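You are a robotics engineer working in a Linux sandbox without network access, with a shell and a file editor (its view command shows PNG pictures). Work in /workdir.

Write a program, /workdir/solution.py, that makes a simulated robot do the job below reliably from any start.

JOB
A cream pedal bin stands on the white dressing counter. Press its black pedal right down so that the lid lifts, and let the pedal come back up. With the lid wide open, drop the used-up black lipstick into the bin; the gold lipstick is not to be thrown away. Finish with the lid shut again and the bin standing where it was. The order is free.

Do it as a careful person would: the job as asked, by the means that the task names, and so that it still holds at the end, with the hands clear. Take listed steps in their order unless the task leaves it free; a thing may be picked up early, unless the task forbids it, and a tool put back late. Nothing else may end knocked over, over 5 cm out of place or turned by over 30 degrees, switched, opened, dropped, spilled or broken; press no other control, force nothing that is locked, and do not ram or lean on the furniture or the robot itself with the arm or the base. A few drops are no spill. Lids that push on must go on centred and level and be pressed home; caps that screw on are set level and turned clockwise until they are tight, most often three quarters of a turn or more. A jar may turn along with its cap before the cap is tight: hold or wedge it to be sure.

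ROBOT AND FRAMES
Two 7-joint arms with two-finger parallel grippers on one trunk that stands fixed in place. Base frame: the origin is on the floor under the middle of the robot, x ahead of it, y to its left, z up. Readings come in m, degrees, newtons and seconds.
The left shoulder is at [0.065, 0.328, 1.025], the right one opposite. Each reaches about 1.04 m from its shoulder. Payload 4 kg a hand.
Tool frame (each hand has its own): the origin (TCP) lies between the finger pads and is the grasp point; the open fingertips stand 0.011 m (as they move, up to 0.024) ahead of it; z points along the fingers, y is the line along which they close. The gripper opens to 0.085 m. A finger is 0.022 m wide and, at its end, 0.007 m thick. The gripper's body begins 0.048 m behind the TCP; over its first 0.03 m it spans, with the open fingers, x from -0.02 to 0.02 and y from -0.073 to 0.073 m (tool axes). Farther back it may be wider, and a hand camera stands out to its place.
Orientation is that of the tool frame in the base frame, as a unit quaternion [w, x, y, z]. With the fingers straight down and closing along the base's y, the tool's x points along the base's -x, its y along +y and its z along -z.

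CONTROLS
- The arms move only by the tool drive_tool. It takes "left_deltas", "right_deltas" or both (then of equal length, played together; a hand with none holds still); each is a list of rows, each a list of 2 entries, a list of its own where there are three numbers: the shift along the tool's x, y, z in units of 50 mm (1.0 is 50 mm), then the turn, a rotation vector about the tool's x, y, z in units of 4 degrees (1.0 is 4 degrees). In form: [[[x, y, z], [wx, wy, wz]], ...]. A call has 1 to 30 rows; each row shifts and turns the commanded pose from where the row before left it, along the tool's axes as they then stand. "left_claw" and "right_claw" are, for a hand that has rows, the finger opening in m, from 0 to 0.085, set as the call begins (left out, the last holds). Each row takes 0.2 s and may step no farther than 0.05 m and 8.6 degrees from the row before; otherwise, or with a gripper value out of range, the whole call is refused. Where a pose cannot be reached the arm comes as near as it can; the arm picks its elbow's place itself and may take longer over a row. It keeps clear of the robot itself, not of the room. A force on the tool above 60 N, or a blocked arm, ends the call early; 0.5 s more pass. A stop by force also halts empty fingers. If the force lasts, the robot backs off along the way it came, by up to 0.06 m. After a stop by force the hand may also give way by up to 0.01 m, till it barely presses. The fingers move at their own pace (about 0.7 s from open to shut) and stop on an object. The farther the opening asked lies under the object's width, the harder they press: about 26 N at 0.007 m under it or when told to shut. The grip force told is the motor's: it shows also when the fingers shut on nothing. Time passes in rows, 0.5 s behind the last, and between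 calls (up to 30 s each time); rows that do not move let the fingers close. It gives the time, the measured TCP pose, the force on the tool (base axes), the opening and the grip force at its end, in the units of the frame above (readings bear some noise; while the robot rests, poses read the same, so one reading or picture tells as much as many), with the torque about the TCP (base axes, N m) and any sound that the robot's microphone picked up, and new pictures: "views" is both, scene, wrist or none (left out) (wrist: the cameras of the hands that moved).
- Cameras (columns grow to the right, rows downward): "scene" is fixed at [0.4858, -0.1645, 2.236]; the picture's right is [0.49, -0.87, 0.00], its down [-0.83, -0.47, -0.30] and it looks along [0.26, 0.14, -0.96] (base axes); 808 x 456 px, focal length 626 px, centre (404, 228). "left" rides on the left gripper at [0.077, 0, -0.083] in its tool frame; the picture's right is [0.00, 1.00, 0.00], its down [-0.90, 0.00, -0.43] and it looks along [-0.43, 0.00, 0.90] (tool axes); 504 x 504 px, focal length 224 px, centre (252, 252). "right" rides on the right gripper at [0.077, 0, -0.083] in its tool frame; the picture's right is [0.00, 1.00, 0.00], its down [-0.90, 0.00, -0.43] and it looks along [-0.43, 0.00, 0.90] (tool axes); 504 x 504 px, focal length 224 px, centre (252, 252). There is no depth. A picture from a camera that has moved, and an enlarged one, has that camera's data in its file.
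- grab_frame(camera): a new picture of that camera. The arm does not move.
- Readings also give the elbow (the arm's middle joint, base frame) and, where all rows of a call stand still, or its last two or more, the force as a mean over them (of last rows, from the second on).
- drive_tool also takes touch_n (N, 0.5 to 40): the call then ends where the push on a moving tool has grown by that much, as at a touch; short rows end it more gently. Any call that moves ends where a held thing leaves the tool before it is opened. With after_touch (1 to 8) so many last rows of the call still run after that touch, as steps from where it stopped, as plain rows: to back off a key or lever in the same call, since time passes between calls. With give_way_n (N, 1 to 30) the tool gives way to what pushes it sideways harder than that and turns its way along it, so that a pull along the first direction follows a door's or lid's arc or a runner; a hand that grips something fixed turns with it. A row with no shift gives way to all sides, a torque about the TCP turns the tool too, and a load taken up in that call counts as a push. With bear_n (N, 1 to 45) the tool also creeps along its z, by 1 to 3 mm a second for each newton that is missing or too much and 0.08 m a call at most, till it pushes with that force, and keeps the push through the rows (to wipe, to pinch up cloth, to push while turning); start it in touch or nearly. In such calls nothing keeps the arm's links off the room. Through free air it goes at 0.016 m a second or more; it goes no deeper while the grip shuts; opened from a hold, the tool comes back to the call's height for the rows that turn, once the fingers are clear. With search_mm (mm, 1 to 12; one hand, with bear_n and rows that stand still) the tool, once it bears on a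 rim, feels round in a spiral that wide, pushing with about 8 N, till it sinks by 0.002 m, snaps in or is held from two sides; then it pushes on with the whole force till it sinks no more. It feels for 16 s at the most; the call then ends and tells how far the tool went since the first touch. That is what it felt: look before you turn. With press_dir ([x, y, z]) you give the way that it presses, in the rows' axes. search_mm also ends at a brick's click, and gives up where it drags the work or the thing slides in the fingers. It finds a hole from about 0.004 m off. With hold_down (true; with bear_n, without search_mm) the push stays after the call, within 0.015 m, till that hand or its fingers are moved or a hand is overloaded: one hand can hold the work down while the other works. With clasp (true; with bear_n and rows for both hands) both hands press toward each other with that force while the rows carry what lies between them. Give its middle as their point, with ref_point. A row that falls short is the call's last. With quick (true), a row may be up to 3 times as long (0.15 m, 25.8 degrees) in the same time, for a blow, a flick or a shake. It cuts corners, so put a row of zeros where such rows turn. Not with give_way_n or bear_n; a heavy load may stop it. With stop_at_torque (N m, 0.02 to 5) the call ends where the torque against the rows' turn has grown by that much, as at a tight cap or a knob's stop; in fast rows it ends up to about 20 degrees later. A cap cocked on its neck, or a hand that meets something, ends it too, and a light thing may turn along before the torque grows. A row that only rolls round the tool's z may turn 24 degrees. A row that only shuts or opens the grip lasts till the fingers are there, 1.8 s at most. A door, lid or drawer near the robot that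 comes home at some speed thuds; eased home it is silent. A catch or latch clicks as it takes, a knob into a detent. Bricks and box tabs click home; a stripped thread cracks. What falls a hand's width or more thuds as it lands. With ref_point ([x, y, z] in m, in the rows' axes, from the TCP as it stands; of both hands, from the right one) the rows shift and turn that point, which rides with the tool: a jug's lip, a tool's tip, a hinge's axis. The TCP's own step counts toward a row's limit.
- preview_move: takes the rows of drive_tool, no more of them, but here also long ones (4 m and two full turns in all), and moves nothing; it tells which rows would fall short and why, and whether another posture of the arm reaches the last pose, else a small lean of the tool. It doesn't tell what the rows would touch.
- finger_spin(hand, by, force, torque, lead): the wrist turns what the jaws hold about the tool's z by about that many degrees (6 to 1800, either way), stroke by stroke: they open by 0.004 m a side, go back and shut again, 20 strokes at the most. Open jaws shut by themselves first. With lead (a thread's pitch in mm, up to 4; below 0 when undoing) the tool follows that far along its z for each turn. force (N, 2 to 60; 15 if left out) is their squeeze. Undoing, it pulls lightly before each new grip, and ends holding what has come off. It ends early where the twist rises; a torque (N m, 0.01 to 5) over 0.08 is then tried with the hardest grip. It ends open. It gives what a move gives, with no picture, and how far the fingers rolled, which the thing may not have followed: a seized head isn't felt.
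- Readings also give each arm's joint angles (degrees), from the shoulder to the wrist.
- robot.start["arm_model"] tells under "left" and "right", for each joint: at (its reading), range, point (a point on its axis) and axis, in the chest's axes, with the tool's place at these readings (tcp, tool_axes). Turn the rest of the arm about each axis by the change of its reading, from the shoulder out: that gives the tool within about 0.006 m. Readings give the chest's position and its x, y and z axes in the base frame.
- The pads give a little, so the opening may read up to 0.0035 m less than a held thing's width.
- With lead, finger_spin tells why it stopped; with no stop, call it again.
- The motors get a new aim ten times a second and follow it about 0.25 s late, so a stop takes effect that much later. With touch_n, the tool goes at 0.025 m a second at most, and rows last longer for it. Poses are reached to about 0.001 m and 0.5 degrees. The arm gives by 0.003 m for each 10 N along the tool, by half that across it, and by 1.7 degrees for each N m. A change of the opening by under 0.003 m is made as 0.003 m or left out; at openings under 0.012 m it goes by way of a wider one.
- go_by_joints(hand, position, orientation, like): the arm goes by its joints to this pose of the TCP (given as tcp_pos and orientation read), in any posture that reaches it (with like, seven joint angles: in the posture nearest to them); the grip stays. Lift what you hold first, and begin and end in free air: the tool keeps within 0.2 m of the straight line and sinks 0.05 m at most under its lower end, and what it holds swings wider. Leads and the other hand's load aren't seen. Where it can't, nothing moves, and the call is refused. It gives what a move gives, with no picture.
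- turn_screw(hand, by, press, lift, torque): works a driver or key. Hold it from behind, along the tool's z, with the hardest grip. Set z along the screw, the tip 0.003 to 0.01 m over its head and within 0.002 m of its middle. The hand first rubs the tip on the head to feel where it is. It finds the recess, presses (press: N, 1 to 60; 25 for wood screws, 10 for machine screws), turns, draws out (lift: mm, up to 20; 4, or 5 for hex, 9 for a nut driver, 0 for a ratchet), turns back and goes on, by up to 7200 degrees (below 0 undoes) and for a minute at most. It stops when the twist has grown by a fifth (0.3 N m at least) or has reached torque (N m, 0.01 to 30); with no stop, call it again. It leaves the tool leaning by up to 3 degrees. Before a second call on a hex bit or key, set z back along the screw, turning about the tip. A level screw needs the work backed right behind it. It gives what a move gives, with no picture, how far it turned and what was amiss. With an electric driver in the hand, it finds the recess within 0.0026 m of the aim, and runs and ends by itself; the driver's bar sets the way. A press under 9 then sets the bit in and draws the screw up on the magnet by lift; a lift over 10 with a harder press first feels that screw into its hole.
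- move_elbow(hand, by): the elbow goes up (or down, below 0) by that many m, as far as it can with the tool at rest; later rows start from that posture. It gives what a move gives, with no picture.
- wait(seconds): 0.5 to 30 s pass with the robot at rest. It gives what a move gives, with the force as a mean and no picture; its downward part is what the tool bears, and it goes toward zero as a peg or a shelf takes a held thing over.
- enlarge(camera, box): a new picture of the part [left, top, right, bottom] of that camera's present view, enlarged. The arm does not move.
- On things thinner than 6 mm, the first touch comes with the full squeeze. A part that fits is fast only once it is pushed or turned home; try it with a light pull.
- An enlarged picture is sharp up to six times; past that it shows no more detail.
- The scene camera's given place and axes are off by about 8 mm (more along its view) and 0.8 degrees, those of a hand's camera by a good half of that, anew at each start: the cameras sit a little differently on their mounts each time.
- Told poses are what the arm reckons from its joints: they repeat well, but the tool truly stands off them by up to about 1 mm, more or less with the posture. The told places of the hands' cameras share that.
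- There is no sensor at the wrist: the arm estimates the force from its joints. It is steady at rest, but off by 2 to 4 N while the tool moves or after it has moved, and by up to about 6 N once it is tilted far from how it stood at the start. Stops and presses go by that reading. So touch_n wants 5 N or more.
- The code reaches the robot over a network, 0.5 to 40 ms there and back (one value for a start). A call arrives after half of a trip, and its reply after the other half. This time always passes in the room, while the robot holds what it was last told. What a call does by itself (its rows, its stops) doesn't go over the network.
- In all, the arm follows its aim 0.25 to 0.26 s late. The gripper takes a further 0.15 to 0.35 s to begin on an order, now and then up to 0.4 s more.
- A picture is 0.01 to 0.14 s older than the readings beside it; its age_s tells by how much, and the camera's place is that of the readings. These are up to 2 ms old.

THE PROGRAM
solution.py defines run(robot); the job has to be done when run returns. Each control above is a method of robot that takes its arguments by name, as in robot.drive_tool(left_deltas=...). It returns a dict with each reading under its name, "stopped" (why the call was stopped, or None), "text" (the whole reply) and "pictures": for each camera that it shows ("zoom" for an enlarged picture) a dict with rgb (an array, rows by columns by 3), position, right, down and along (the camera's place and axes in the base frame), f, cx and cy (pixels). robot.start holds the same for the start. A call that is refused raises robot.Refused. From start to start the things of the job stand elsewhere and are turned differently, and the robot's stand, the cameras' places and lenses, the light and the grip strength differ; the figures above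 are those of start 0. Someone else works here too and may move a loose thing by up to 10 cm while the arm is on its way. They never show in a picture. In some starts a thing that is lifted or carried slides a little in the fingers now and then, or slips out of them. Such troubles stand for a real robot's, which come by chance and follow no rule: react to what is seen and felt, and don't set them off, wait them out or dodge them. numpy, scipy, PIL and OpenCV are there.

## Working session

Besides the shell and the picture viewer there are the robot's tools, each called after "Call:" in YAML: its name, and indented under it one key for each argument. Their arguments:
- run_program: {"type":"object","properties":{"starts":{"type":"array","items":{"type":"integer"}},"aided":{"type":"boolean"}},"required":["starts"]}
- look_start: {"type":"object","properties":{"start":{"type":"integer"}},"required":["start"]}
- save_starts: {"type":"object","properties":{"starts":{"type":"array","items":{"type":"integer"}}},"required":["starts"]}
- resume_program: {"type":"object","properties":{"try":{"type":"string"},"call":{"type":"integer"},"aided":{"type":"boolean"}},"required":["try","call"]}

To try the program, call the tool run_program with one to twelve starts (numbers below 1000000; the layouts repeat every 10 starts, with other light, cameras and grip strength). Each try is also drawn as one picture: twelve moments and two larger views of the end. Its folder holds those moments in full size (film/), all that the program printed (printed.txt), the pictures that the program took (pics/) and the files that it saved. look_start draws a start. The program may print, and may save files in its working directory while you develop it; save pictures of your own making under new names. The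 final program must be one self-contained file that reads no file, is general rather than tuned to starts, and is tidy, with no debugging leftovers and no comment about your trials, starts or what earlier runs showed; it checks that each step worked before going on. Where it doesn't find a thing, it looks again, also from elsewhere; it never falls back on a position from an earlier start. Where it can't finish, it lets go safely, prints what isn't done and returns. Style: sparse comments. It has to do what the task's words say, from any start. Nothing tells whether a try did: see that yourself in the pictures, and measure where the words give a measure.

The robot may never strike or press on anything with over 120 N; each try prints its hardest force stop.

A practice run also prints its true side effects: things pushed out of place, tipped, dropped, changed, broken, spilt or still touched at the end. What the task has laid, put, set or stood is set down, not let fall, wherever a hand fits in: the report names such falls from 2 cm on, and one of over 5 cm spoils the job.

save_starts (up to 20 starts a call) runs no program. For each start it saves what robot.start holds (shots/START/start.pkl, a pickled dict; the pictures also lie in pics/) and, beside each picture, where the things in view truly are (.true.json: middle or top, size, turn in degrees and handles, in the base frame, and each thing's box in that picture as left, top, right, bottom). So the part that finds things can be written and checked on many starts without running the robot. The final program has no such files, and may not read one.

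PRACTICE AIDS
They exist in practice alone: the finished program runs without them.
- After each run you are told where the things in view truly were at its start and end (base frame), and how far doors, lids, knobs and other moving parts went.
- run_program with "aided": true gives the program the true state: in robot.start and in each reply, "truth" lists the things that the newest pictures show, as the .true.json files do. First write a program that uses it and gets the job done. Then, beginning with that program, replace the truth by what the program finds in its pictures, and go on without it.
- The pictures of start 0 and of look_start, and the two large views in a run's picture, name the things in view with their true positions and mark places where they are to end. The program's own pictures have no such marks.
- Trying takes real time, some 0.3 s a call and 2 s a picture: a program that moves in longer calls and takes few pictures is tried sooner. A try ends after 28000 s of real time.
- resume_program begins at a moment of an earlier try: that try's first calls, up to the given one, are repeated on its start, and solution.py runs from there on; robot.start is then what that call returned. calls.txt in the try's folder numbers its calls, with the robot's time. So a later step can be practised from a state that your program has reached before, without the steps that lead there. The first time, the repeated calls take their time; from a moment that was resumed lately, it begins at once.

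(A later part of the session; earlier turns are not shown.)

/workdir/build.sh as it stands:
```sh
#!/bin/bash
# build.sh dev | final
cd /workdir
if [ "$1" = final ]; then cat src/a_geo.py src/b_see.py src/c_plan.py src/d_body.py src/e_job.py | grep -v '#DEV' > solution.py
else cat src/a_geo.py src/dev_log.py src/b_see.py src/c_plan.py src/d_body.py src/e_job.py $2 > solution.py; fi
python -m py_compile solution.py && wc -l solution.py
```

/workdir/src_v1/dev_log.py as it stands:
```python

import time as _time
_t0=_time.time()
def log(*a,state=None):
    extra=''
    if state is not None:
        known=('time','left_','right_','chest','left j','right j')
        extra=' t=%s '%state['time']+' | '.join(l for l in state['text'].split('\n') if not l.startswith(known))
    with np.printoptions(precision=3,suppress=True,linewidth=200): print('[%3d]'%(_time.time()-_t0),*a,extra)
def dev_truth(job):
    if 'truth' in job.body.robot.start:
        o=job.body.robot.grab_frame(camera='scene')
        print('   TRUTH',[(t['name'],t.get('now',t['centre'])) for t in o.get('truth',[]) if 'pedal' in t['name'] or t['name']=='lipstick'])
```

```bash
cd /workdir && ./build.sh dev && wc -l src/*.py solution.py && cat src/a_geo.py src/dev_log.py
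```

```text
1307 solution.py
   229 src/a_geo.py
   273 src/b_see.py
    11 src/b_stub.py
   244 src/c_plan.py
   212 src/d_body.py
    13 src/dev_log.py
   336 src/e_job.py
  1307 solution.py
  2625 total
"""Open the pedal bin by its pedal, drop the black lipstick in and shut the lid again."""
import copy
from collections import namedtuple

import cv2
import numpy as np
from scipy.spatial import cKDTree
from scipy.spatial.transform import Rotation

HANDS = ("left", "right")
UP = np.array([0.0, 0.0, 1.0])

# Sizes of the furniture and the things (m, degrees).
TOP, DEPTH = 0.80, 0.60
CUPBOARD_FRONT, CUPBOARD_BOTTOM = 0.43, 1.18
BIN_R, RIM, DOME = 0.125, 1.149, 0.033
PEDAL_TOP, PEDAL_MID, PEDAL_TRAVEL = 0.844, 0.152, 0.027
LID_LIFTED, LID_WIDE = 67.0, 94.0
SHUT, WIDE, ANYWHERE = (0.0,), (LID_WIDE,), (0.0, 22.0, 45.0, LID_LIFTED, LID_WIDE)
STICK_R, STICK_LEN = 0.0105, 0.072

TIP = 0.012  # the ball that stands for the shut fingertips lies this far ahead of the TCP
CAMERA = np.array([0.077, 0.0, -0.083])
PADS, FINGERS = 4, 10  # so many of the hand's first balls are its pads, and its whole fingers
DROP_OPENING = 0.045
HOVER, ENTRY, END = 0, 5, 9  # steps of a tool path

rng = np.random.default_rng(1)


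class Setback(Exception):
    """A step did not work out; it may be tried again."""


class Slip(Setback):
    """The lipstick has left the fingers."""


class DeadEnd(Setback):
    """Trying again is of no use."""


def unit(v):
    v = np.asarray(v, float)
    return v / np.linalg.norm(v, axis=-1, keepdims=True)


def apart(a, b):
    """Distance as seen from above."""
    return np.linalg.norm((a - b)[..., :2], axis=-1)


def heading(angle):
    return np.stack([np.cos(angle), np.sin(angle), np.zeros_like(angle)], -1)


def leaning(azimuth, tilt):
    """Direction that leans from straight down by tilt, toward azimuth."""
    return heading(azimuth) * np.sin(tilt)[..., None] - UP * np.cos(tilt)[..., None]


def outside(*excess):
    """Signed distance to a box-like solid, from the excess along each of its axes."""
    excess = np.broadcast_arrays(*excess)
    return np.sqrt(sum(np.maximum(e, 0) ** 2 for e in excess)) + np.minimum(np.maximum.reduce(excess), 0)


def line(a, b, steps):
    """Points after a, up to b; the steps run along the last axis but one."""
    s = np.linspace(0, 1, steps + 1)[1:, None]
    return a[..., None, :] * (1 - s) + b[..., None, :] * s


def hand_balls(opening, loaded=False):
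    """Rows of x, y, z, radius in the tool frame that cover the gripper and the wrist."""
    w, k = opening / 2, opening / 0.085
    tip = TIP - 0.013 * k * k
    near, far = np.array([w + 0.019, -0.028 - 0.013 * k]), np.array([0.049 + 0.013 * k, -0.062 - 0.022 * k])
    balls = [(0, s * (w + 0.004), z, 0.0125) for z in (tip, tip - 0.02) for s in (-1, 1)]
    balls += [(0, s * y, z, 0.019) for y, z in (near, (near + far) / 2, far) for s in (-1, 1)]
    balls += [(0, s * 0.018, -0.075, 0.028) for s in (-1, 1)]
    balls += [(0.066, y, -0.149, 0.024) for y in (-0.028, 0, 0.028)]
    balls += [(0.08, 0, -0.096, 0.024), (0.052, 0, -0.11, 0.016), (-0.04, 0, -0.1, 0.026)]
    balls += [(0, 0, z, 0.042) for z in (-0.12, -0.16, -0.2, -0.24)]
    return np.array(balls + [(0, 0, -0.275, 0.052), (0, 0, -0.31, 0.062)] + [(0, 0, 0, 0.045)] * loaded)


class Arm:
    def __init__(self, model, chest, axes):
        self.at = np.radians(model["at"])
        self.low, self.high = np.radians(model["range"]).T
        self.points = np.array(model["point"]) @ axes + chest
        self.axes = unit(np.array(model["axis"]) @ axes)
        self.tcp = np.array(model["tcp"]) @ axes + chest
        self.frame = Rotation.from_matrix((np.array(model["tool_axes"]) @ axes).T).as_matrix()
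        self.shoulder = self.points[1]
        self.cross = np.cross(np.eye(3), self.axes[:, None, :])
        self.cross2 = self.cross @ self.cross
        self.shunned = []

    def forward(self, q):
        """Tool places and frames, joint points and joint axes for rows of joint angles."""
        turn = (q - self.at)[:, :, None, None]
        R, shift = np.tile(np.eye(3), (len(q), 1, 1)), np.zeros((len(q), 3))
        points, axes = np.zeros((2, len(q), 7, 3))
        for i in range(7):
            points[:, i], axes[:, i] = R @ self.points[i] + shift, R @ self.axes[i]
            R = R @ (np.eye(3) + np.sin(turn[:, i]) * self.cross[i] + (1 - np.cos(turn[:, i])) * self.cross2[i])
            shift = points[:, i] - R @ self.points[i]
        return R @ self.tcp + shift, R @ self.frame, points, axes

    def inverse(self, p, R, q, rounds):
        """Joint angles near q that reach the poses, and what is left of the error."""
        for _ in range(rounds):
            p0, R0, points, axes = self.forward(q)
            twist = Rotation.from_matrix(R @ R0.transpose(0, 2, 1)).as_rotvec()
            error = np.hstack([p - p0, 0.3 * twist])
            Jt = np.concatenate([np.cross(axes, p0[:, None] - points), 0.3 * axes], 2)
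            step = (Jt @ np.linalg.solve(Jt.transpose(0, 2, 1) @ Jt + 1e-4 * np.eye(6), error[..., None]))[..., 0]
            step /= np.maximum(1, np.abs(step).max(1, keepdims=True) / 0.5)
            q = np.clip(q + step, self.low + 0.1, self.high - 0.1)
        return q, np.linalg.norm(error, axis=1)

    def balls(self, q, hand):
        """Centres and radii of the hand's balls, followed by those of forearm and upper arm."""
        p, R, points, _ = self.forward(q)
        centres = [p[:, None] + hand[:, :3] @ R.transpose(0, 2, 1),
                   line(points[:, 5], points[:, 3], 5), line(points[:, 3], points[:, 1], 5)]
        radii = [0.052, 0.046, 0.05, 0.062, 0.075, 0.062, 0.055, 0.055, 0.062, 0.075]
        return np.concatenate(centres, 1), np.concatenate([hand[:, 3], radii])

    def awkwardness(self, q):
        """Cost of postures with the elbow swung far down, which the arm won't take, or like one that has failed."""
        points = self.forward(q)[2] - self.shoulder
        axis = unit(points[:, 5])
        cosine = np.sum(unit(np.cross(axis, points[:, 3])) * unit(np.cross(axis, UP)), 1)
        cost = 6 * np.maximum(0, np.arccos(np.clip(cosine, -1, 1)) - 0.95)
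        return cost + sum(10 * np.maximum(0, 1 - np.linalg.norm(q - bad, axis=1)) for bad in self.shunned)


class Bin:
    def __init__(self, x, y, yaw):
        self.pose = np.array([x, y, yaw])
        self.centre = np.array([x, y, 0.0])
        self.front = heading(yaw)
        self.side = np.cross(UP, self.front)
        self.axes = np.array([self.front, self.side, UP])
        self.pedal = self.point(PEDAL_MID, 0, PEDAL_TOP)

    def point(self, front, side, z):
        return self.centre + np.stack(np.broadcast_arrays(front, side, z), -1) @ self.axes

    def lid_point(self, angle, along, side, above):
        """Point of the lid, measured from its hinge and from its underside."""
        c, s = np.cos(np.radians(angle)), np.sin(np.radians(angle))
        return self.point(along * c - above * s - BIN_R, side, RIM + along * s + above * c)

    def local(self, X):
        return np.moveaxis((X - self.centre) @ self.axes.T, -1, 0)

    def body_distance(self, X):
        a, b, z = self.local(X)
        radius = np.hypot(a, b)
        wall = outside(np.abs(radius - BIN_R + 0.005) - 0.005, z - RIM)
        return np.minimum(wall, outside(radius - BIN_R, z - RIM + 0.15))

    def pedal_distance(self, X):
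        a, b, z = self.local(X)
        return outside(np.abs(a - PEDAL_MID) - 0.025, np.abs(b) - 0.046, z - PEDAL_TOP)

    def lid_distance(self, X, angle):
        a, b, z = self.local(X)
        c, s = np.cos(np.radians(angle)), np.sin(np.radians(angle))
        along, above = (a + BIN_R) * c + (z - RIM) * s, (z - RIM) * c - (a + BIN_R) * s
        radius = np.hypot(along - BIN_R, b)
        dome = DOME * np.sqrt(1 - 0.9 * np.minimum(radius / BIN_R, 1) ** 2)
        tab = outside(np.abs(along - 0.25) - 0.018, np.abs(b) - 0.037, np.abs(above) - 0.004)
        return np.minimum(tab, outside(radius - BIN_R, np.maximum(above - dome, -above)))


class Stick:
    """The lipstick: standing, or lying with its axis toward yaw."""

    def __init__(self, x, y, yaw, lying):
        self.yaw, self.lying = yaw, lying
        self.centre = np.array([x, y, TOP + (STICK_R if lying else STICK_LEN / 2)])
        self.axis = heading(yaw) if lying else UP

    def distance(self, X):
        along = (X - self.centre) @ self.axis
        radius = np.linalg.norm(X - self.centre - along[..., None] * self.axis, axis=-1)
        return outside(radius - STICK_R, np.abs(along) - STICK_LEN / 2)


class Room:
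    """What the arms have to keep clear of."""

    def __init__(self, pedal_bin, inward, edge, doubt=0.0):
        self.bin, self.inward, self.edge, self.doubt = pedal_bin, inward, edge, doubt
        self.lids = SHUT
        self.stick = None
        self.set_clutter(np.zeros((0, 3)))

    def set_clutter(self, points):
        self.points = np.unique(np.round(points / 0.006), axis=0) * 0.006
        filled = np.vstack([self.points - UP * down for down in np.arange(0, 0.3, 0.018)])
        self.clutter = cKDTree(filled[filled[:, 2] > TOP])

    def over(self, X):
        """How far behind the counter's front edge."""
        return X @ self.inward - self.edge

    def gap(self, C, r, lids, low=False, aim=None):
        """Least gap of the balls; unless low, all the space that things on the counter could fill is avoided."""
        over, z = self.over(C), C[..., 2]
        parts = [self.bin.body_distance(C)] + [self.bin.lid_distance(C, angle) for angle in lids]
        gaps = [np.minimum.reduce(parts) - self.doubt, DEPTH - over, outside(CUPBOARD_FRONT - over, CUPBOARD_BOTTOM - z),
                np.hypot(C[..., 0] + 0.02, C[..., 1]) - 0.06, outside(C[..., 0] - 0.2, z - 0.76)]
        if not low:
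            return (np.minimum.reduce(gaps + [outside(-over, z - 0.93 - 0.45 * np.maximum(over, 0))]) - r).min(-1)
        if aim != "pedal":
            gaps.append(self.bin.pedal_distance(C))
        if aim != "stick" and self.stick:
            gaps.append(self.stick.distance(C))
        near, clutter = z < 1.15, np.full(z.shape, np.inf)
        clutter[near] = self.clutter.query(C[near], distance_upper_bound=0.11)[0]
        # The counter's height is known well, so it needs less of a margin.
        counter = 2 * (outside(-over, z - TOP) - r) + 0.005
        return np.minimum(np.minimum.reduce(gaps + [clutter]) - r, counter).min(-1)

import time as _time
_t0=_time.time(); _logf=open('log.txt','a')
def log(*a,state=None):
    extra=''
    if state is not None:
        known=('time','left_','right_','chest','left j','right j')
        extra=' t=%s '%state['time']+' | '.join(l for l in state['text'].split('\n') if not l.startswith(known))
    with np.printoptions(precision=3,suppress=True,linewidth=200): print('[%3d]'%(_time.time()-_t0),*a,extra,file=_logf,flush=True)
def dev_truth(job):
    if 'truth' in job.body.robot.start:
        o=job.body.robot.grab_frame(camera='scene')
        print('   TRUTH',[(t['name'],t.get('now',t['centre'])) for t in o.get('truth',[]) if 'pedal' in t['name'] or t['name']=='lipstick'])
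```

```bash
cd /workdir && cat src/d_body.py
```

```text
def other_hand(hand):
    return HANDS[1 - HANDS.index(hand)]


class Body:
    """The robot's controls and cameras, in terms of the base frame."""

    def __init__(self, robot):
        self.robot, self.state = robot, robot.start
        chest, axes = np.array(robot.start["chest position"]), np.array(robot.start["chest axes"])
        self.arms = {hand: Arm(robot.start["arm_model"][hand], chest, axes) for hand in HANDS}
        self.offsets = {hand: mount_error(View(robot.start["pictures"][hand]), *self.pose(hand), self.opening(hand))
                        for hand in HANDS}
        self.offsets["scene"] = np.zeros(3)
        self.thuds = 0

    def call(self, control, **arguments):
        try:
            self.state = getattr(self.robot, control)(**arguments)
        except self.robot.Refused as refusal:
            log('REFUSED',control,refusal) #DEV
            raise Setback(f"the robot refused a move ({refusal})") from None
        self.thuds += "thud" in self.state["text"]
        log('KEYS',{k:v for k,v in self.state.items() if not k.startswith(('left','right','chest')) and k not in ('text','truth')}) if "thud" in self.state["text"] or self.state["stopped"] else 0 #DEV

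    def joints(self, hand):
        return np.radians(self.state[hand + "_joint angles"])

    def pose(self, hand):
        R = Rotation.from_quat(np.roll(self.state[hand + "_orientation"], -1)).as_matrix()
        return np.array(self.state[hand + "_tcp_pos"]), R

    def opening(self, hand):
        return self.state[hand + "_opening"]

    def holding(self, hand):
        return 0.014 < self.opening(hand) < 0.027

    def balls(self, hand, q=None):
        C, r = self.arms[hand].balls((self.joints(hand) if q is None else q)[None], hand_balls(self.opening(hand)))
        return C[0], r

    def view(self, camera):
        """A new picture, without the parts that the robot hides."""
        offset, solids = self.offsets[camera], []
        for hand in HANDS:
            centres, radii = self.balls(hand)
            if hand == camera:
                offset, in_sight = self.pose(hand)[1] @ offset, np.r_[:FINGERS + 2, -8:0]
                solids += list(ball_solids(centres[in_sight], radii[in_sight]))
            else:
                solids += list(ball_solids(centres, radii + 0.012))
        return View(self.robot.grab_frame(camera=camera)["pictures"][camera], offset).without(solids)

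    def wait(self, seconds):
        self.call("wait", seconds=seconds)
        log('wait',state=self.state) if 'heard' in self.state['text'] else 0 #DEV

    def grip(self, hand, opening):
        self.call("drive_tool", **{hand + "_deltas": [[[0, 0, 0], [0, 0, 0]]], hand + "_claw": opening})
        log('grip',hand,opening,self.opening(hand),state=self.state) #DEV
        self.wait(0.5)

    def shift(self, hand, by, step=0.02, turn=(0, 0, 0), **options):
        """Moves the tool in a straight line; tells whether it got through without a stop."""
        R = self.pose(hand)[1]
        rows = int(np.clip(np.ceil(max(np.linalg.norm(by) / step, np.linalg.norm(turn) / 0.08)), 1, 30))
        turn = np.array(turn) / rows
        deltas = [[(Rotation.from_rotvec(-k * turn).apply(by @ R) / rows / 0.05).tolist(),
                   (np.degrees(turn) / 4).tolist()] for k in range(rows)]
        self.call("drive_tool", **{hand + "_deltas": deltas}, **options)
        log('shift',hand,np.round(by,3),self.state[hand+'_tcp_pos'],self.state[hand+'_ft_force'],self.state[hand+'_wrist_torque'],self.opening(hand),self.state['stopped'],state=self.state) #DEV
        return not self.state["stopped"]

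    def slide(self, hand, p, R, step=0.02, **options):
        p0, R0 = self.pose(hand)
        return self.shift(hand, p - p0, step, Rotation.from_matrix(R0.T @ R).as_rotvec(), **options)

    def legs(self, hand, goals):
        """Splits a way through joint space into short legs that keep the tool near their chords."""
        for goal in goals:
            start = self.joints(hand)
            p = self.arms[hand].forward(line(start, goal, 12))[0]
            sag = line(self.pose(hand)[0], p[-1], 12) - p
            curved = np.linalg.norm(sag, axis=1).max() > 0.06 or sag[:, 2].max() > 0.03
            if (np.abs(goal - start) * [1, 1, 1, 1, 1, 1, 0.4]).max() > (0.3 if curved else 0.8):
                yield from self.legs(hand, [(start + goal) / 2, goal])
            else:
                yield goal

    def swing(self, hand, goal):
        """Goes by the joints; tells whether the arm got to that posture."""
        p, R = self.arms[hand].forward(goal[None])[:2]
        orientation = np.roll(Rotation.from_matrix(R[0]).as_quat(), 1).tolist()
        try:
            self.call("go_by_joints", hand=hand, position=p[0].tolist(), orientation=orientation,
                      like=np.degrees(goal).tolist())
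        except Setback:
            log('  refused from/to',hand,np.degrees(self.joints(hand)).round(),np.degrees(goal).round()) #DEV
            return False
        log('swing',hand,np.degrees(goal).round(),'off',np.degrees(self.joints(hand)-goal).round(),self.state[hand+'_tcp_pos'],self.opening(hand),self.state['stopped'],state=self.state) #DEV
        return not self.state["stopped"] and np.abs(self.joints(hand) - goal).max() < 0.3


def cheapest(plans):
    return min(filter(None, plans), key=lambda plan: plan.cost, default=None)


class Pilot:
    """Plans actions and brings the arms to them."""

    def __init__(self, body):
        self.body, self.room = body, None
        self.idle = set()  # hands that stand out over the counter and may be taken back
        self.loaded = None  # the hand that holds the lipstick
        self.trail = []  # where that hand was each time its hold was checked

    def plan(self, hand, action, other=None, now=None):
        if other is None and other_hand(hand) not in self.idle:
            other = self.body.balls(other_hand(hand))
        now = self.body.joints(hand) if now is None else now
        return best_plan(self.room, hand, self.body.arms[hand], now, action, other)

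    def choose(self, action, hands=HANDS):
        return cheapest(self.plan(hand, action) for hand in hands)

    def travel(self, plan):
        """Takes the arm to the plan's start; tells whether the plan holds for the posture that it arrives in."""
        body, room, hand = self.body, self.room, plan.hand
        arm, other = body.arms[hand], body.balls(other_hand(hand))
        balls = hand_balls(body.opening(hand), hand == self.loaded)

        def clear(q):
            C, r = arm.balls(q, balls)
            return np.minimum(room.gap(C, r, room.lids), robot_gap(arm, C, r, other))

        def over_counter(q):
            return room.over(arm.forward(q)[0]) - 0.04

        path = hand == self.loaded and joint_path(arm, body.joints(hand), plan.q[HOVER], [clear, over_counter])
        path = path or joint_path(arm, body.joints(hand), plan.q[HOVER], [clear])
        log('travel',hand,plan.action[0].__qualname__.split('.')[0],'cost %.1f'%plan.cost,path and len(path)) #DEV
        if not path:
            arm.shunned.append(plan.q[HOVER])
            log('TRAVEL FAILED no path') #DEV
            return False
        for goal in body.legs(hand, path[1:]):
            arrived = body.swing(hand, goal)
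            self.check_load()
            if not arrived:
                arm.shunned.append(goal)
                break
        p, R = body.pose(hand)
        if np.linalg.norm(p - plan.points[HOVER]) > 0.01 or np.linalg.norm(R - plan.R) > 0.06:
            log('TRAVEL FAILED not there') #DEV
            return False
        log('arrival cost',arm_costs(room, arm, plan.paths, body.joints(hand)[None], other)[0][0],plan.cost) #DEV
        return arm_costs(room, arm, plan.paths, body.joints(hand)[None], other)[0][0] < plan.cost + 2

    def reach(self, plan):
        """Goes to the start of the plan, or of another one for the same hand and action, and gives that."""
        if not plan:
            raise Setback("out of reach")
        body, hand, action, opening = self.body, plan.hand, plan.action, plan.paths.opening
        if other_hand(hand) in self.idle:
            self.park(other_hand(hand))
        self.idle.add(hand)
        if body.opening(hand) > opening + 0.003 and hand != self.loaded:
            body.grip(hand, opening)
        for tries in range(5):
            plan = self.plan(hand, action) if tries else plan
            if plan and self.travel(plan):
                if body.opening(hand) < opening - 0.003 and hand != self.loaded:
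                    body.grip(hand, opening)
                return plan
        raise Setback("no free way for the arm")

    def park(self, *hands):
        """Takes idle hands back beside the trunk."""
        for hand in hands:
            for _ in range(4):
                if hand in self.idle:
                    plan = self.plan(hand, resting(self.room, self.body.arms[hand]), self.body.balls(other_hand(hand)))
                    if plan and self.travel(plan):
                        self.idle.remove(hand)

    def follow(self, plan, *steps, offset=0.0, **options):
        """Moves through steps of the plan; tells whether the tool got to each."""
        for step in steps:
            goal = plan.points[step] + offset
            self.body.slide(plan.hand, goal, plan.R, **options)
            if self.body.state["stopped"] or np.linalg.norm(self.body.pose(plan.hand)[0] - goal) > 0.008:
                return False
        return True

    def withdraw(self, plan, step=0.02):
        for goal, pace in ((ENTRY, step), (HOVER, 0.02)):
            if not self.follow(plan, goal, step=pace):
                self.follow(plan, goal, step=pace)

    def check_load(self):
        if self.loaded:
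            self.trail.append(self.body.pose(self.loaded)[0])
            if self.body.state["stopped"]:
                # A move ends where its load is lost, and the fingers need a moment to show it.
                self.trail.append(self.trail[-1])
                self.body.wait(1)
            if not self.body.holding(self.loaded):
                self.loaded = None
                raise Slip("the lipstick slipped out of the fingers")
```

```bash
cd /workdir && cat src/e_job.py
```

```text
class Job:
    def __init__(self, robot):
        self.body = Body(robot)
        self.pilot = Pilot(self.body)
        self.first_poses = {hand: self.body.pose(hand) for hand in HANDS}
        self.earlier = None  # the scene before anything was touched
        self.hints = []  # places where the lipstick may be, with their likelihoods
        self.handled = False

    @property
    def room(self):
        return self.pilot.room

    def scan(self, target, slant=0.0):
        """Three views of the target from a hand, or none if no hand gets there."""
        plan = self.pilot.choose(looking(self.room, target, slant))
        if not plan:
            return []
        plan = self.pilot.reach(plan)
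        views = [self.body.view(plan.hand)]
        for step in (1, 2):
            self.pilot.follow(plan, step)
            views.append(self.body.view(plan.hand))
        return views

    def note_clutter(self, views, target):
        room = self.room
        points = np.vstack([room.points[apart(room.points, target) > 0.16], raised_points(views, room)])
        room.set_clutter(points[room.stick.distance(points) > 0.018] if room.stick else points)

    def stand_back(self, aside, rise=0.0, pitch=0.0):
        """Takes the hands out of the scene camera's way, even before anything is known of the room."""
        if self.room:
            return self.pilot.park(*HANDS)
        for hand, (p, R) in self.first_poses.items():
            ahead = Rotation.from_rotvec([0, -pitch, 0]).as_matrix()
            self.body.slide(hand, p + (-0.12, aside * np.sign(p[1]), rise), ahead @ R, 0.03)

    def spot_bin(self):
        """The bin as the scene camera shows it, with the hands out of the way; failing that, as the hands' cameras do."""
        body = self.body
        for aside in (0, 0.15):
            self.stand_back(aside)
            scene = body.view("scene")
            centre, clearness = find_lid(scene)
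            log('lid',centre,clearness) #DEV
            if clearness > 0.38:
                return fit_bin([scene], centre, 0.006), [scene]
        self.stand_back(0, rise=0.15, pitch=0.6)
        views = [body.view(hand) for hand in HANDS] + [body.view("scene")]
        found = fit_bin(views, (0.7, 0.0), (0.4, 0.7))
        if share_shown(views, found, BIN_EDGES) < 0.3:
            raise Setback("the bin is not to be seen")
        return found, views

    def survey(self):
        """Finds the bin and the counter, and takes a close look at the pedal and what stands round it."""
        rough, first_views = self.spot_bin()
        scene = first_views[-1]
        self.pilot.room = Room(rough, *find_counter(first_views, rough.centre), doubt=0.025)
        target = rough.pedal
        for turn in (2.1, -2.1, 0, 0):
            views = self.scan(target)
            found = fit_bin(views, rough.centre, 0.045) if views else rough
            log('bin',rough.pose,found.pose,views and (share_shown(views, found, BIN_EDGES),share_shown(views, found, PEDAL_EDGES))) #DEV
            if views and share_shown(views, found, BIN_EDGES) > 0.3 and share_shown(views, found, PEDAL_EDGES) > 0.35:
                if apart(found.pedal, target) < 0.1:
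                    break
                target = found.pedal
            else:
                target = Bin(*rough.pose + UP * turn).pedal
        else:
            raise Setback("the pedal is not to be seen")
        error = found.centre - fit_bin([scene], found.centre, 0.045).centre
        self.body.offsets["scene"] += error
        scene.eye += error
        self.pilot.room = Room(found, *find_counter(views + [scene], found.centre))
        log('counter',self.room.inward,self.room.edge) #DEV
        self.earlier = self.earlier or scene
        self.add_hints([scene])
        self.add_hints(views)
        self.note_clutter(views, target)

    def lid_open(self):
        """With the pedal up the lid stands either shut or wide open, and then the mouth shows black."""
        room = self.room
        dark = dark_mouth(self.body.view("scene"), room.bin)
        if dark is None:
            self.pilot.park(*HANDS)
            dark = dark_mouth(self.body.view("scene"), room.bin)
        for view in self.scan(room.bin.point(0, 0, RIM + 0.05)) if dark is None else ():
            dark = dark_mouth(view, room.bin) if dark is None else dark
        log('dark mouth',dark) #DEV
        if dark is None:
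            raise Setback("the lid is not to be seen")
        room.lids = WIDE if dark > 0.25 else SHUT
        return room.lids == WIDE

    def check_bin(self, hand):
        views, known = [self.body.view(hand), self.body.view("scene")], self.room.bin
        found = fit_bin(views, known.centre, 0.11)
        gain = share_shown(views, found, BIN_EDGES) - share_shown(views, known, BIN_EDGES)
        log('check bin',found.pose-known.pose,gain) #DEV
        if gain > 0.15 and apart(found.pedal, known.pedal) > 0.015:
            self.room.bin, self.room.doubt = found, 0.015
            raise Setback("the bin has been moved")

    def press(self, plan):
        """Presses the pedal until it stops, which has to be at its full depth."""
        body, hand, bottom = self.body, plan.hand, plan.points[END]
        if self.pilot.follow(plan, ENTRY):
            body.slide(hand, bottom + UP * 0.004, plan.R, step=0.004, touch_n=35)
            for _ in range(16):
                before = body.pose(hand)[0][2]
                body.shift(hand, -UP * 0.0025)
                z, force = body.pose(hand)[0][2], body.state[hand + "_ft_force"][2]
                stalled = before - z < 0.001
                log('press',z-bottom[2],force) #DEV
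                if stalled and force > 4 and -0.009 < z - bottom[2] < 0.004:
                    return
                if force > 48 or z < bottom[2] - 0.009 or np.linalg.norm(body.state[hand + "_wrist_torque"]) > 2:
                    break
        body.arms[hand].shunned.append(plan.q[HOVER])
        raise Setback("the pedal did not go right down")

    def push_lid(self, plan):
        plan = self.pilot.reach(plan)
        if self.pilot.follow(plan, ENTRY):
            self.pilot.follow(plan, ENTRY + 2, END, step=0.008, touch_n=9)
            self.body.wait(1)
        self.pilot.withdraw(plan)
        return plan

    def open_lid(self):
        """One hand presses the pedal; the other tips the lifted lid back to where it stays by itself."""
        pilot = self.pilot
        if self.room and self.room.lids == ANYWHERE and self.lid_open():
            return
        self.survey()
        room = self.room
        widen, options = pushing_lid(room, LID_LIFTED, 91), []
        for hand in HANDS:
            press = pilot.plan(hand, pressing(room))
            push = press and pilot.plan(other_hand(hand), widen, self.body.balls(hand, press.q[END]))
            options.append(push and press._replace(cost=press.cost + push.cost))
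        press = pilot.reach(cheapest(options))
        self.check_bin(press.hand)
        helper = other_hand(press.hand)
        pilot.idle.discard(press.hand)
        try:
            self.press(press)
            dev_truth(self) #DEV
            room.lids = (LID_LIFTED,)
            push = self.push_lid(pilot.plan(helper, widen))
            room.lids = (LID_LIFTED, LID_WIDE)
        finally:
            pilot.park(helper)
            pilot.withdraw(press, 0.005)
            pilot.idle.add(press.hand)
            room.lids = ANYWHERE
        if not self.lid_open():
            self.body.arms[helper].shunned.append(push.q[HOVER])
            raise Setback("the lid did not stay open")

    def sticks(self, views, centre, reach):
        """Likely lipsticks, best first; one that has fallen or been handled can't be a dark thing that was there before."""
        standing = find_sticks(views, self.room, centre, reach, False, self.earlier if self.handled else None)
        lying = find_sticks(views, self.room, centre, reach, True, self.earlier)
        return sorted(standing + [(score - 0.1, stick) for score, stick in lying], key=lambda item: -item[0])

    def add_hints(self, views):
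        found = self.sticks(views, self.room.bin.centre, 0.8)
        self.hints += [(score, stick.centre) for score, stick in found if score > 0.45]

    def search(self, slant):
        """Looks closely at one likely place after another, and beside the bin where the scene camera can't see."""
        room, best, least = self.room, None, 0.55
        beside = room.bin.centre + room.inward * (0.17 - room.over(room.bin.centre)) + UP * TOP
        self.add_hints([self.body.view("scene")])
        self.hints += [(0.6, beside + np.cross(UP, room.inward) * along) for along in (0.27, -0.27, 0.55, -0.55)]
        tried = []
        while least < 0.75 and len(tried) < 7:
            untried = [hint for hint in self.hints if all(apart(place, hint[1]) > 0.09 for place in tried)]
            if not untried:
                break
            target = max(untried, key=lambda hint: hint[0] - 0.4 * apart(hint[1], beside))[1]
            log('look for stick at',target) #DEV
            tried.append(target)
            views = self.scan(target, slant)
            if views:
                for score, stick in self.sticks(views, target, 0.11):
                    if score > least:
                        best, least = (stick, views), score
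                self.add_hints(views)
        log('STICK',best and (best[0].centre,best[0].lying,best[0].yaw),least) #DEV
        return best

    def find_lipstick(self):
        found = self.search(0.55) or self.search(0.2)
        if not found:
            raise DeadEnd("the black lipstick is not to be seen")
        stick, views = found
        if self.room.stick and apart(stick.centre, self.room.stick.centre) > 0.02:
            for arm in self.body.arms.values():
                arm.shunned.clear()
        self.room.stick, self.hints = stick, [(0.9, stick.centre)]
        self.earlier = self.earlier.without(ball_solids(stick.centre[None], np.array([STICK_LEN / 2])))
        self.note_clutter(views, stick.centre)

    def aim(self, plan):
        """How far the lipstick stands off its known place, as the hand sees it on its way in."""
        view, known = self.body.view(plan.hand), self.room.stick
        for score, stick in find_sticks([view], self.room, known.centre, 0.02, known.lying):
            log('aim',score,stick.centre-known.centre) #DEV
            if score > 0.3 and apart(stick.centre, known.centre) < 0.014:
                return stick.centre - known.centre
        self.add_hints([view])
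        raise Setback("the lipstick is not where it was")

    def pick(self, plan):
        pilot, body = self.pilot, self.body
        try:
            if not pilot.follow(plan, ENTRY):
                raise Setback("the hand did not get to the lipstick")
            offset = self.aim(plan)
            if not pilot.follow(plan, ENTRY + 1, END, offset=offset, step=0.01, touch_n=10):
                raise Setback("the hand met something on its way to the lipstick")
            body.grip(plan.hand, 0.0)
            if not body.holding(plan.hand):
                body.grip(plan.hand, plan.paths.opening)
                raise Setback("the fingers missed the lipstick")
            pilot.loaded, pilot.trail, self.handled = plan.hand, [plan.points[END]], True
        except Setback:
            body.arms[plan.hand].shunned.append(plan.q[HOVER])
            raise
        finally:
            pilot.withdraw(plan)
        pilot.check_load()

    def put_back(self, plan):
        if any(self.pilot.travel(plan) for _ in range(3)):
            self.pilot.follow(plan, ENTRY)
            self.pilot.follow(plan, END, step=0.01, touch_n=7)
            self.body.grip(plan.hand, plan.paths.opening)
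            self.pilot.loaded = None
            self.pilot.withdraw(plan)

    def release(self, drop):
        """Lets go low over the mouth and listens for the landing."""
        pilot, body = self.pilot, self.body
        try:
            pilot.follow(drop, -1)
            pilot.check_load()
            thuds = body.thuds
            body.grip(drop.hand, DROP_OPENING)
            pilot.loaded = None
        finally:
            pilot.follow(drop, HOVER)
        if body.thuds == thuds:
            body.grip(drop.hand, 0.085)
        if body.thuds == thuds:
            raise Setback("the lipstick was not heard to land")

    def throw(self):
        pilot, body = self.pilot, self.body
        if self.room.lids != WIDE and not self.lid_open():
            self.open_lid()
        self.find_lipstick()
        room, options = self.room, []
        for hand in HANDS:
            grasp = pilot.plan(hand, grasping(room, 0.07))
            if not grasp or grasp.cost > 3:
                grasp = cheapest([grasp, pilot.plan(hand, grasping(room, 0.048))])
            drop = grasp and pilot.plan(hand, dropping(room), now=grasp.q[HOVER])
            options += [(grasp.cost + drop.cost, grasp, drop)] if drop else []
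        if not options:
            raise Setback("the lipstick is out of reach")
        _, grasp, drop = min(options, key=lambda option: option[0])
        grasp = pilot.reach(grasp)
        hand = grasp.hand
        try:
            self.pick(grasp)
            drop = pilot.reach(drop)
            darks = [dark_mouth(body.view(camera), room.bin) for camera in (hand, "scene")]
            log('darks',darks) #DEV
            if max((dark for dark in darks if dark is not None), default=1) < 0.25:
                room.lids = SHUT
                raise Setback("the lid has fallen shut")
            self.release(drop)
        except Slip:
            lost = np.array(pilot.trail[-2:])
            log('SLIP',lost) #DEV
            if apart(lost, room.bin.centre).max() > BIN_R - 0.05:
                self.hints = [(0.8, place * (1, 1, 0) + UP * TOP) for place in lost]
                raise
        except Setback:
            if pilot.loaded:
                self.put_back(grasp)
            raise

    def shut_lid(self):
        """Tips the lid forward past its balance, from where it comes down by itself."""
        if self.room.lids == WIDE or self.lid_open():
            push = self.push_lid(self.pilot.choose(pushing_lid(self.room, LID_WIDE, 66)))
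            self.room.lids = ANYWHERE
            self.pilot.park(*HANDS)
            if self.lid_open():
                self.body.arms[push.hand].shunned.append(push.q[HOVER])
                raise Setback("the lid stays open")


def attempt(what, step, tries):
    for _ in range(tries):
        try:
            step()
            return True
        except Setback as setback:
            print(f"{what}: {setback}")
            log('SETBACK',what,setback) #DEV
            if isinstance(setback, DeadEnd):
                break
    print(f"Not done: {what}.")
    return False


def run(robot):
    job = Job(robot)
    if attempt("opening the lid", job.open_lid, 4):
        attempt("dropping the black lipstick into the bin", job.throw, 6)
    else:
        print("Not done: dropping the black lipstick into the bin.")
    if job.room:
        attempt("shutting the lid", job.shut_lid, 4)
        job.pilot.park(*HANDS)
```

```bash
cd /workdir && cat src/c_plan.py
```

```text
class Paths:
    """Candidates for one action: straight tool paths that begin high over the counter.

    points is candidates x steps x 3, and lids holds the lid angles to avoid at each step.
    From step touch on, the first so many working balls may touch, and the hand may come up to its aim.
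    """

    def __init__(self, points, R, opening, lids, bias, touch=np.inf, working=0, aim=None, loaded=False):
        self.points, self.R, self.opening, self.lids, self.bias = points, R, opening, lids, bias
        self.balls = hand_balls(opening, loaded)
        self.touch, self.working, self.aim = touch, working, aim

    def gap(self, room, step, C, r):
        skip, aim = (self.working, self.aim) if step >= self.touch else (0, None)
        return room.gap(C[:, skip:], r[skip:], self.lids[step], bool(self.aim) and step > 0, aim)


Plan = namedtuple("Plan", "hand action paths points R q cost")


def tightness(gaps):
    """Cost of the gaps along a path (steps x candidates)."""
    cost = 8 * np.maximum(0, 1 - gaps / 0.05) ** 2
    return 0.7 * cost.max(0) + 0.3 * cost.mean(0)


def robot_gap(arm, C, r, other):
    """Gap to the arm's own shoulder and foot, and to the other arm's balls."""
    own = np.array([arm.shoulder - UP * z for z in (0, 0.1, 0.2)])
    gap = (np.linalg.norm(C[:, :-8, None] - own, axis=-1) - r[:-8, None] - 0.08).min((1, 2))
    if other is not None:
        D, s = other
        squared = np.sum(C * C, -1)[..., None] + np.sum(D * D, -1) - 2 * C @ D.T
        gap = np.minimum(gap, (np.sqrt(np.maximum(squared, 0)) - r[:, None] - s - 0.02).min((1, 2)))
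    return gap


def hand_costs(room, arm, paths):
    """First rating of the candidates, by the hand alone and the stretch of the arm."""
    stretch = np.linalg.norm(paths.points - 0.31 * paths.R[:, None, :, 2] - arm.shoulder, axis=-1)
    far = stretch.max(1)
    cost = paths.bias + 25 * np.maximum(0, far - 0.68) + 300 * np.maximum(0, far - 0.72)
    cost += 60 * np.maximum(0, 0.33 - stretch.min(1))
    index = np.argsort(np.maximum(far, 0.72), kind="stable")[:1500]
    offsets = paths.balls[:, :3] @ paths.R[index].transpose(0, 2, 1)
    gaps = np.array([paths.gap(room, k, paths.points[index, k, None] + offsets, paths.balls[:, 3])
                     for k in range(len(paths.lids))])
    rated = np.full(len(cost), np.inf)
    rated[index] = cost[index] + tightness(gaps)
    return rated


def arm_costs(room, arm, paths, q, other):
    """Follows each candidate with the whole arm from the posture nearest to q; those that fail cost over 100."""
    track, gaps, miss = [], [], 0
    for k in range(len(paths.lids)):
        q, error = arm.inverse(paths.points[:, k], paths.R, q, 4 if k else 18)
        C, r = arm.balls(q, paths.balls)
        gaps.append(np.minimum(paths.gap(room, k, C, r), robot_gap(arm, C, r, other)))
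        track.append(q)
        miss = np.maximum(miss, error)
    track, gaps = np.stack(track, 1), np.array(gaps)
    slack = np.minimum(track - arm.low, arm.high - track)
    jerk = np.abs(np.diff(track, axis=1)).max((1, 2), initial=0)
    cost = (paths.bias + tightness(gaps) + 12 * np.maximum(0, 0.3 - slack.min((1, 2)))
            + 4 * np.maximum(0, 0.65 - slack[..., 3].min(1)) + 10 * np.maximum(0, jerk - 0.3))
    workable = (miss < 0.002) & (gaps.min(0) > 0.006) & (gaps[0] > 0.015)
    arm.last_gaps = gaps.min(0) #DEV
    return cost + 100 * ~workable + 500 * miss, track


def best_plan(room, hand, arm, now, action, other):
    """Searches an action's parameters and the arm's posture; gives None where nothing works.

    The action is a function of azimuth, roll and further parameters, with the ranges of those.
    """
    build, ranges = action
    low, high = np.array([(0, 2 * np.pi)] * 2 + ranges, float).T

    def vary(u, spread):
        u = u + rng.normal(0, spread, u.shape) * (high - low) * np.r_[0.5, 1, np.full(len(ranges), 2)]
        u[:, 2:] = np.clip(u[:, 2:], low[2:], high[2:])
        return u

    u = rng.uniform(low, high, (12000, len(low)))
    for spread in (0.08, 0.05, None):
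        u = u[np.argsort(hand_costs(room, arm, build(*u.T)) + rng.uniform(0, 1.5, len(u)))[:120]]
        if spread:
            u = np.vstack([u, vary(np.repeat(u, 8, 0), spread)])
    u = np.repeat(u, 7, 0)
    q = now + rng.normal(size=(len(u), 7)) * rng.uniform(0.1, 1.5, (len(u), 1))
    for spread in (0.06, 0.04, 0.02, None):
        cost, track = arm_costs(room, arm, build(*u.T), np.clip(q, arm.low + 0.3, arm.high - 0.3), other)
        cost += 0.35 * np.linalg.norm(track[:, 0] - now, axis=1) + arm.awkwardness(track[:, 0])
        best = np.argsort(cost)[:40]
        u, track, cost = u[best], track[best], cost[best]
        if spread:
            u = np.vstack([u, vary(np.repeat(u, 7, 0), spread)])
            q = np.vstack([track[:, 0], np.repeat(track[:, 0], 7, 0) + rng.normal(0, 0.2, (280, 7))])
    paths = build(*u[:1].T)
    log('   plan',build.__qualname__.split('.')[0],hand,'cost %.1f bias %.1f awk %.1f gap %.3f tilt %.0f'%(cost[0],paths.bias[0],arm.awkwardness(track[:1,0])[0],arm.last_gaps[best[0]],np.degrees(np.arccos(-paths.R[0,2,2])))) #DEV
    return Plan(hand, action, paths, paths.points[0], paths.R[0], track[0], cost[0]) if cost[0] < 100 else None


def joint_path(arm, start, goal, margins):
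    """Corners of a short path in joint space that keeps all margins (functions of rows of angles), or None."""
    ends = np.array([start, goal])
    at_ends = [margin(ends) for margin in margins]

    def free(q):
        ease = 0.06 * np.abs(q[:, None] - ends).max(-1) - 0.004
        return np.all([margin(q) > np.minimum(0.04, (least + ease).min(1))
                       for margin, least in zip(margins, at_ends)], 0)

    def clear(a, b):
        return free(line(a, b, 2 + int(np.abs(a - b).max() / 0.04))).all()

    def sweep(a, b):
        return np.linalg.norm((a - b) * [1.5, 1.5, 1.2, 1.2, 0.8, 0.8, 0.3], axis=-1)

    if clear(start, goal) and arm.awkwardness(line(start, goal, 8)).max() < arm.awkwardness(ends).max() + 1:
        return [start, goal]
    for spread in (0.25, 0.45, 0.7, 1.0):
        vias = start + (goal - start) * rng.uniform(0, 1, (600, 1)) + rng.normal(0, spread, (600, 7))
        vias = np.clip(vias, arm.low + 0.25, arm.high - 0.25)
        vias = vias[free(vias)]
        if not len(vias):
            continue
        awkward = sum(arm.awkwardness(q) for q in (vias, (start + vias) / 2, (vias + goal) / 2))
        firsts, lasts = [], []
        for via in vias[np.argsort(sweep(start, vias) + sweep(vias, goal) + awkward / 2)[:120]]:
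            first, last = clear(start, via), clear(via, goal)
            if first and last:
                return [start, via, goal]
            if first or last:
                (firsts if first else lasts).append(via)
        for a in firsts[:12]:
            for b in lasts[:12]:
                if clear(a, b):
                    return [start, a, b, goal]
    return None


def tool_frame(azimuth, tilt, roll):
    """The fingers lean from straight down toward azimuth; at roll 0 the camera is on the upper side."""
    z, x = leaning(azimuth, tilt), leaning(azimuth, tilt + np.pi / 2)
    x = x * np.cos(roll)[:, None] + np.cross(z, x) * np.sin(roll)[:, None]
    return np.stack([x, np.cross(z, x), z], -1)


def path_through(hover, entry, work):
    """Steps from HOVER to ENTRY and on through the four points of the work, to END."""
    return np.concatenate([hover[:, None], line(hover, entry, ENTRY), work], 1)


def pressing(room):
    def build(azimuth, roll, tilt, side, dx, dy, rise):
        R = tool_frame(azimuth, tilt, roll)
        touch = room.bin.point(PEDAL_MID + 0.005, side, PEDAL_TOP + 0.014) - TIP * R[:, :, 2]
        entry = touch + UP * 0.06
        points = path_through(entry + np.stack([dx, dy, rise], -1), entry, line(entry, touch - UP * PEDAL_TRAVEL, 4))
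        lids = [SHUT] * (END - 1) + [ANYWHERE] * 2
        return Paths(points, R, 0.0, lids, 30 * np.abs(side) + 2.5 * tilt ** 2, ENTRY, PADS, "pedal")
    return build, [(0, 1.2), (-0.02, 0.02), (-0.15, 0.15), (-0.15, 0.15), (0.1, 0.3)]


def pushing_lid(room, start, end):
    """The shut fingers come in beside the lid and follow its arc, so as to leave it at the end angle."""
    way, balls = np.sign(end - start), hand_balls(0)
    face = -0.013 if way > 0 else 0.035
    angles = np.linspace(start, end, 4)
    ahead = [(LID_WIDE + 10,) if way > 0 else np.linspace(a - 15, 0, 4) for a in angles]

    def build(azimuth, roll, tilt, around, inset, stand_off, short, dx, dy, dz):
        R = tool_frame(azimuth, tilt, roll)
        along, side = BIN_R + (BIN_R - inset) * np.cos(around), (BIN_R - inset) * np.sin(around)
        entry = room.bin.lid_point(start, along, side, face - way * stand_off)
        hover = entry - unit(R[:, :, 2] + np.stack([dx, dy, dz], -1)) * 0.09
        stroke = np.stack([room.bin.lid_point(a, along, side, face - way * short) for a in angles], 1)
        points = path_through(hover, entry, stroke) - TIP * R[:, None, :, 2]
        fingers = points[:, END, None] + balls[:FINGERS, :3] @ R.transpose(0, 2, 1)
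        contact = (room.bin.lid_distance(fingers, end) - balls[:FINGERS, 3]).min(1)
        bias = (8 * (0.23 - along) + 60 * np.maximum(0, 0.035 - inset) + 40 * short
                + 600 * np.maximum(0, (np.abs(contact) if way > 0 else contact) - 0.002))
        return Paths(points, R, 0.0, [(start,)] * (ENTRY + 1) + ahead, bias, ENTRY + 1, FINGERS)
    return build, [(0, 2.2), (-1.8, 1.8), (0.018, 0.045), (0.02, 0.06), (0, 0.02)] + [(-0.55, 0.55)] * 3


def grasping(room, opening):
    stick = room.stick

    def build(azimuth, roll, tilt, higher, dx, dy, rise):
        skew = np.abs(np.sin(azimuth - stick.yaw)) * stick.lying
        R = tool_frame(azimuth, tilt, np.pi * np.round(roll / np.pi))
        target = stick.centre * (1, 1, 0) + UP * (TOP + 0.038 + higher[:, None])
        if stick.lying:
            target -= R[:, :, 2] * 0.014
            target[:, 2] = TOP + 0.003 + 0.024 * np.cos(tilt) + 0.011 * np.sin(tilt)
        entry = target + unit(0.4 * UP - R[:, :, 2]) * 0.1
        hover = entry + np.stack([dx, dy, rise], -1)
        bias = 0.9 * tilt + 40 * higher + 15 * skew ** 2 + 100 * (skew > 0.55) + 50 * (0.07 - opening)
        # It is carried over the counter and by the short way, not above the other things.
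        bias += 20 * np.maximum(0, 0.12 - room.over(hover))
        bias += 10 * np.maximum(0, apart(hover, room.bin.centre) - apart(stick.centre, room.bin.centre))
        points = path_through(hover, entry, line(entry, target, 4))
        return Paths(points, R, opening, [room.lids] * (END + 1), bias, ENTRY, 0, "stick")
    return build, [(0, 1.4), (0, 0.022), (-0.15, 0.15), (-0.15, 0.15), (0.06, 0.3)]


def dropping(room):
    def build(azimuth, roll, tilt, front, side, height):
        target = room.bin.point(front, side, RIM + height)
        hover = target + UP * np.maximum(0.01, 0.1 - height)[:, None]
        R = tool_frame(azimuth, tilt, roll)
        bias = 14 * height + 300 * (front ** 2 + side ** 2) + 100 * (np.hypot(front, side) > 0.075)
        bias += 30 * np.maximum(0, np.abs(R[:, 2, 1]) - 0.2)  # no finger under the lipstick
        points = np.stack([hover, (hover + target) / 2, target], 1)
        return Paths(points, R, DROP_OPENING, [WIDE] * 3, bias, loaded=True)
    return build, [(0, 1.7), (-0.06, 0.07), (-0.07, 0.07), (-0.02, 0.25)]


def looking(room, target, slant):
    """Three viewpoints side by side, about slant off the vertical, from which the bin does not hide the target."""
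    def build(azimuth, roll, tilt, away):
        R = tool_frame(azimuth, tilt, roll)
        gaze = unit(R[:, :, 2] - 0.1 * R[:, :, 0])
        eye = target - gaze * away[:, None]
        corners = np.array([(-0.02, -0.035, 0), (0.04, 0, 0), (-0.02, 0.035, 0)]) - CAMERA
        rays = line(target, eye, 10)
        sight = np.minimum(room.bin.body_distance(rays), room.bin.lid_distance(rays, room.lids[-1]))
        hidden = np.maximum(0, 0.015 + 0.01 * np.arange(10) - sight).max(1)
        bias = (2.5 + 12 * slant) * (np.arccos(-gaze[:, 2]) - slant) ** 2 + 7 * np.abs(away - 0.45) + 200 * hidden
        return Paths(eye[:, None] + corners @ R.transpose(0, 2, 1), R, 0.085, [room.lids] * 3, bias)
    return build, [(0, 1.1), (0.36, 0.7)]


def resting(room, arm):
    def build(azimuth, roll, tilt, x, y, z):
        points = arm.shoulder + np.stack([x, y * np.sign(arm.shoulder[1]), z], -1)
        bias = 20 * np.maximum(0, 0.5 - apart(points, room.bin.centre)) + 6 * np.maximum(0, room.over(points) + 0.05)
        return Paths(points[:, None], tool_frame(azimuth, tilt, roll), 0.085, [room.lids], bias)
    return build, [(0, 1.2), (0.05, 0.35), (-0.05, 0.3), (0.1, 0.4)]
```

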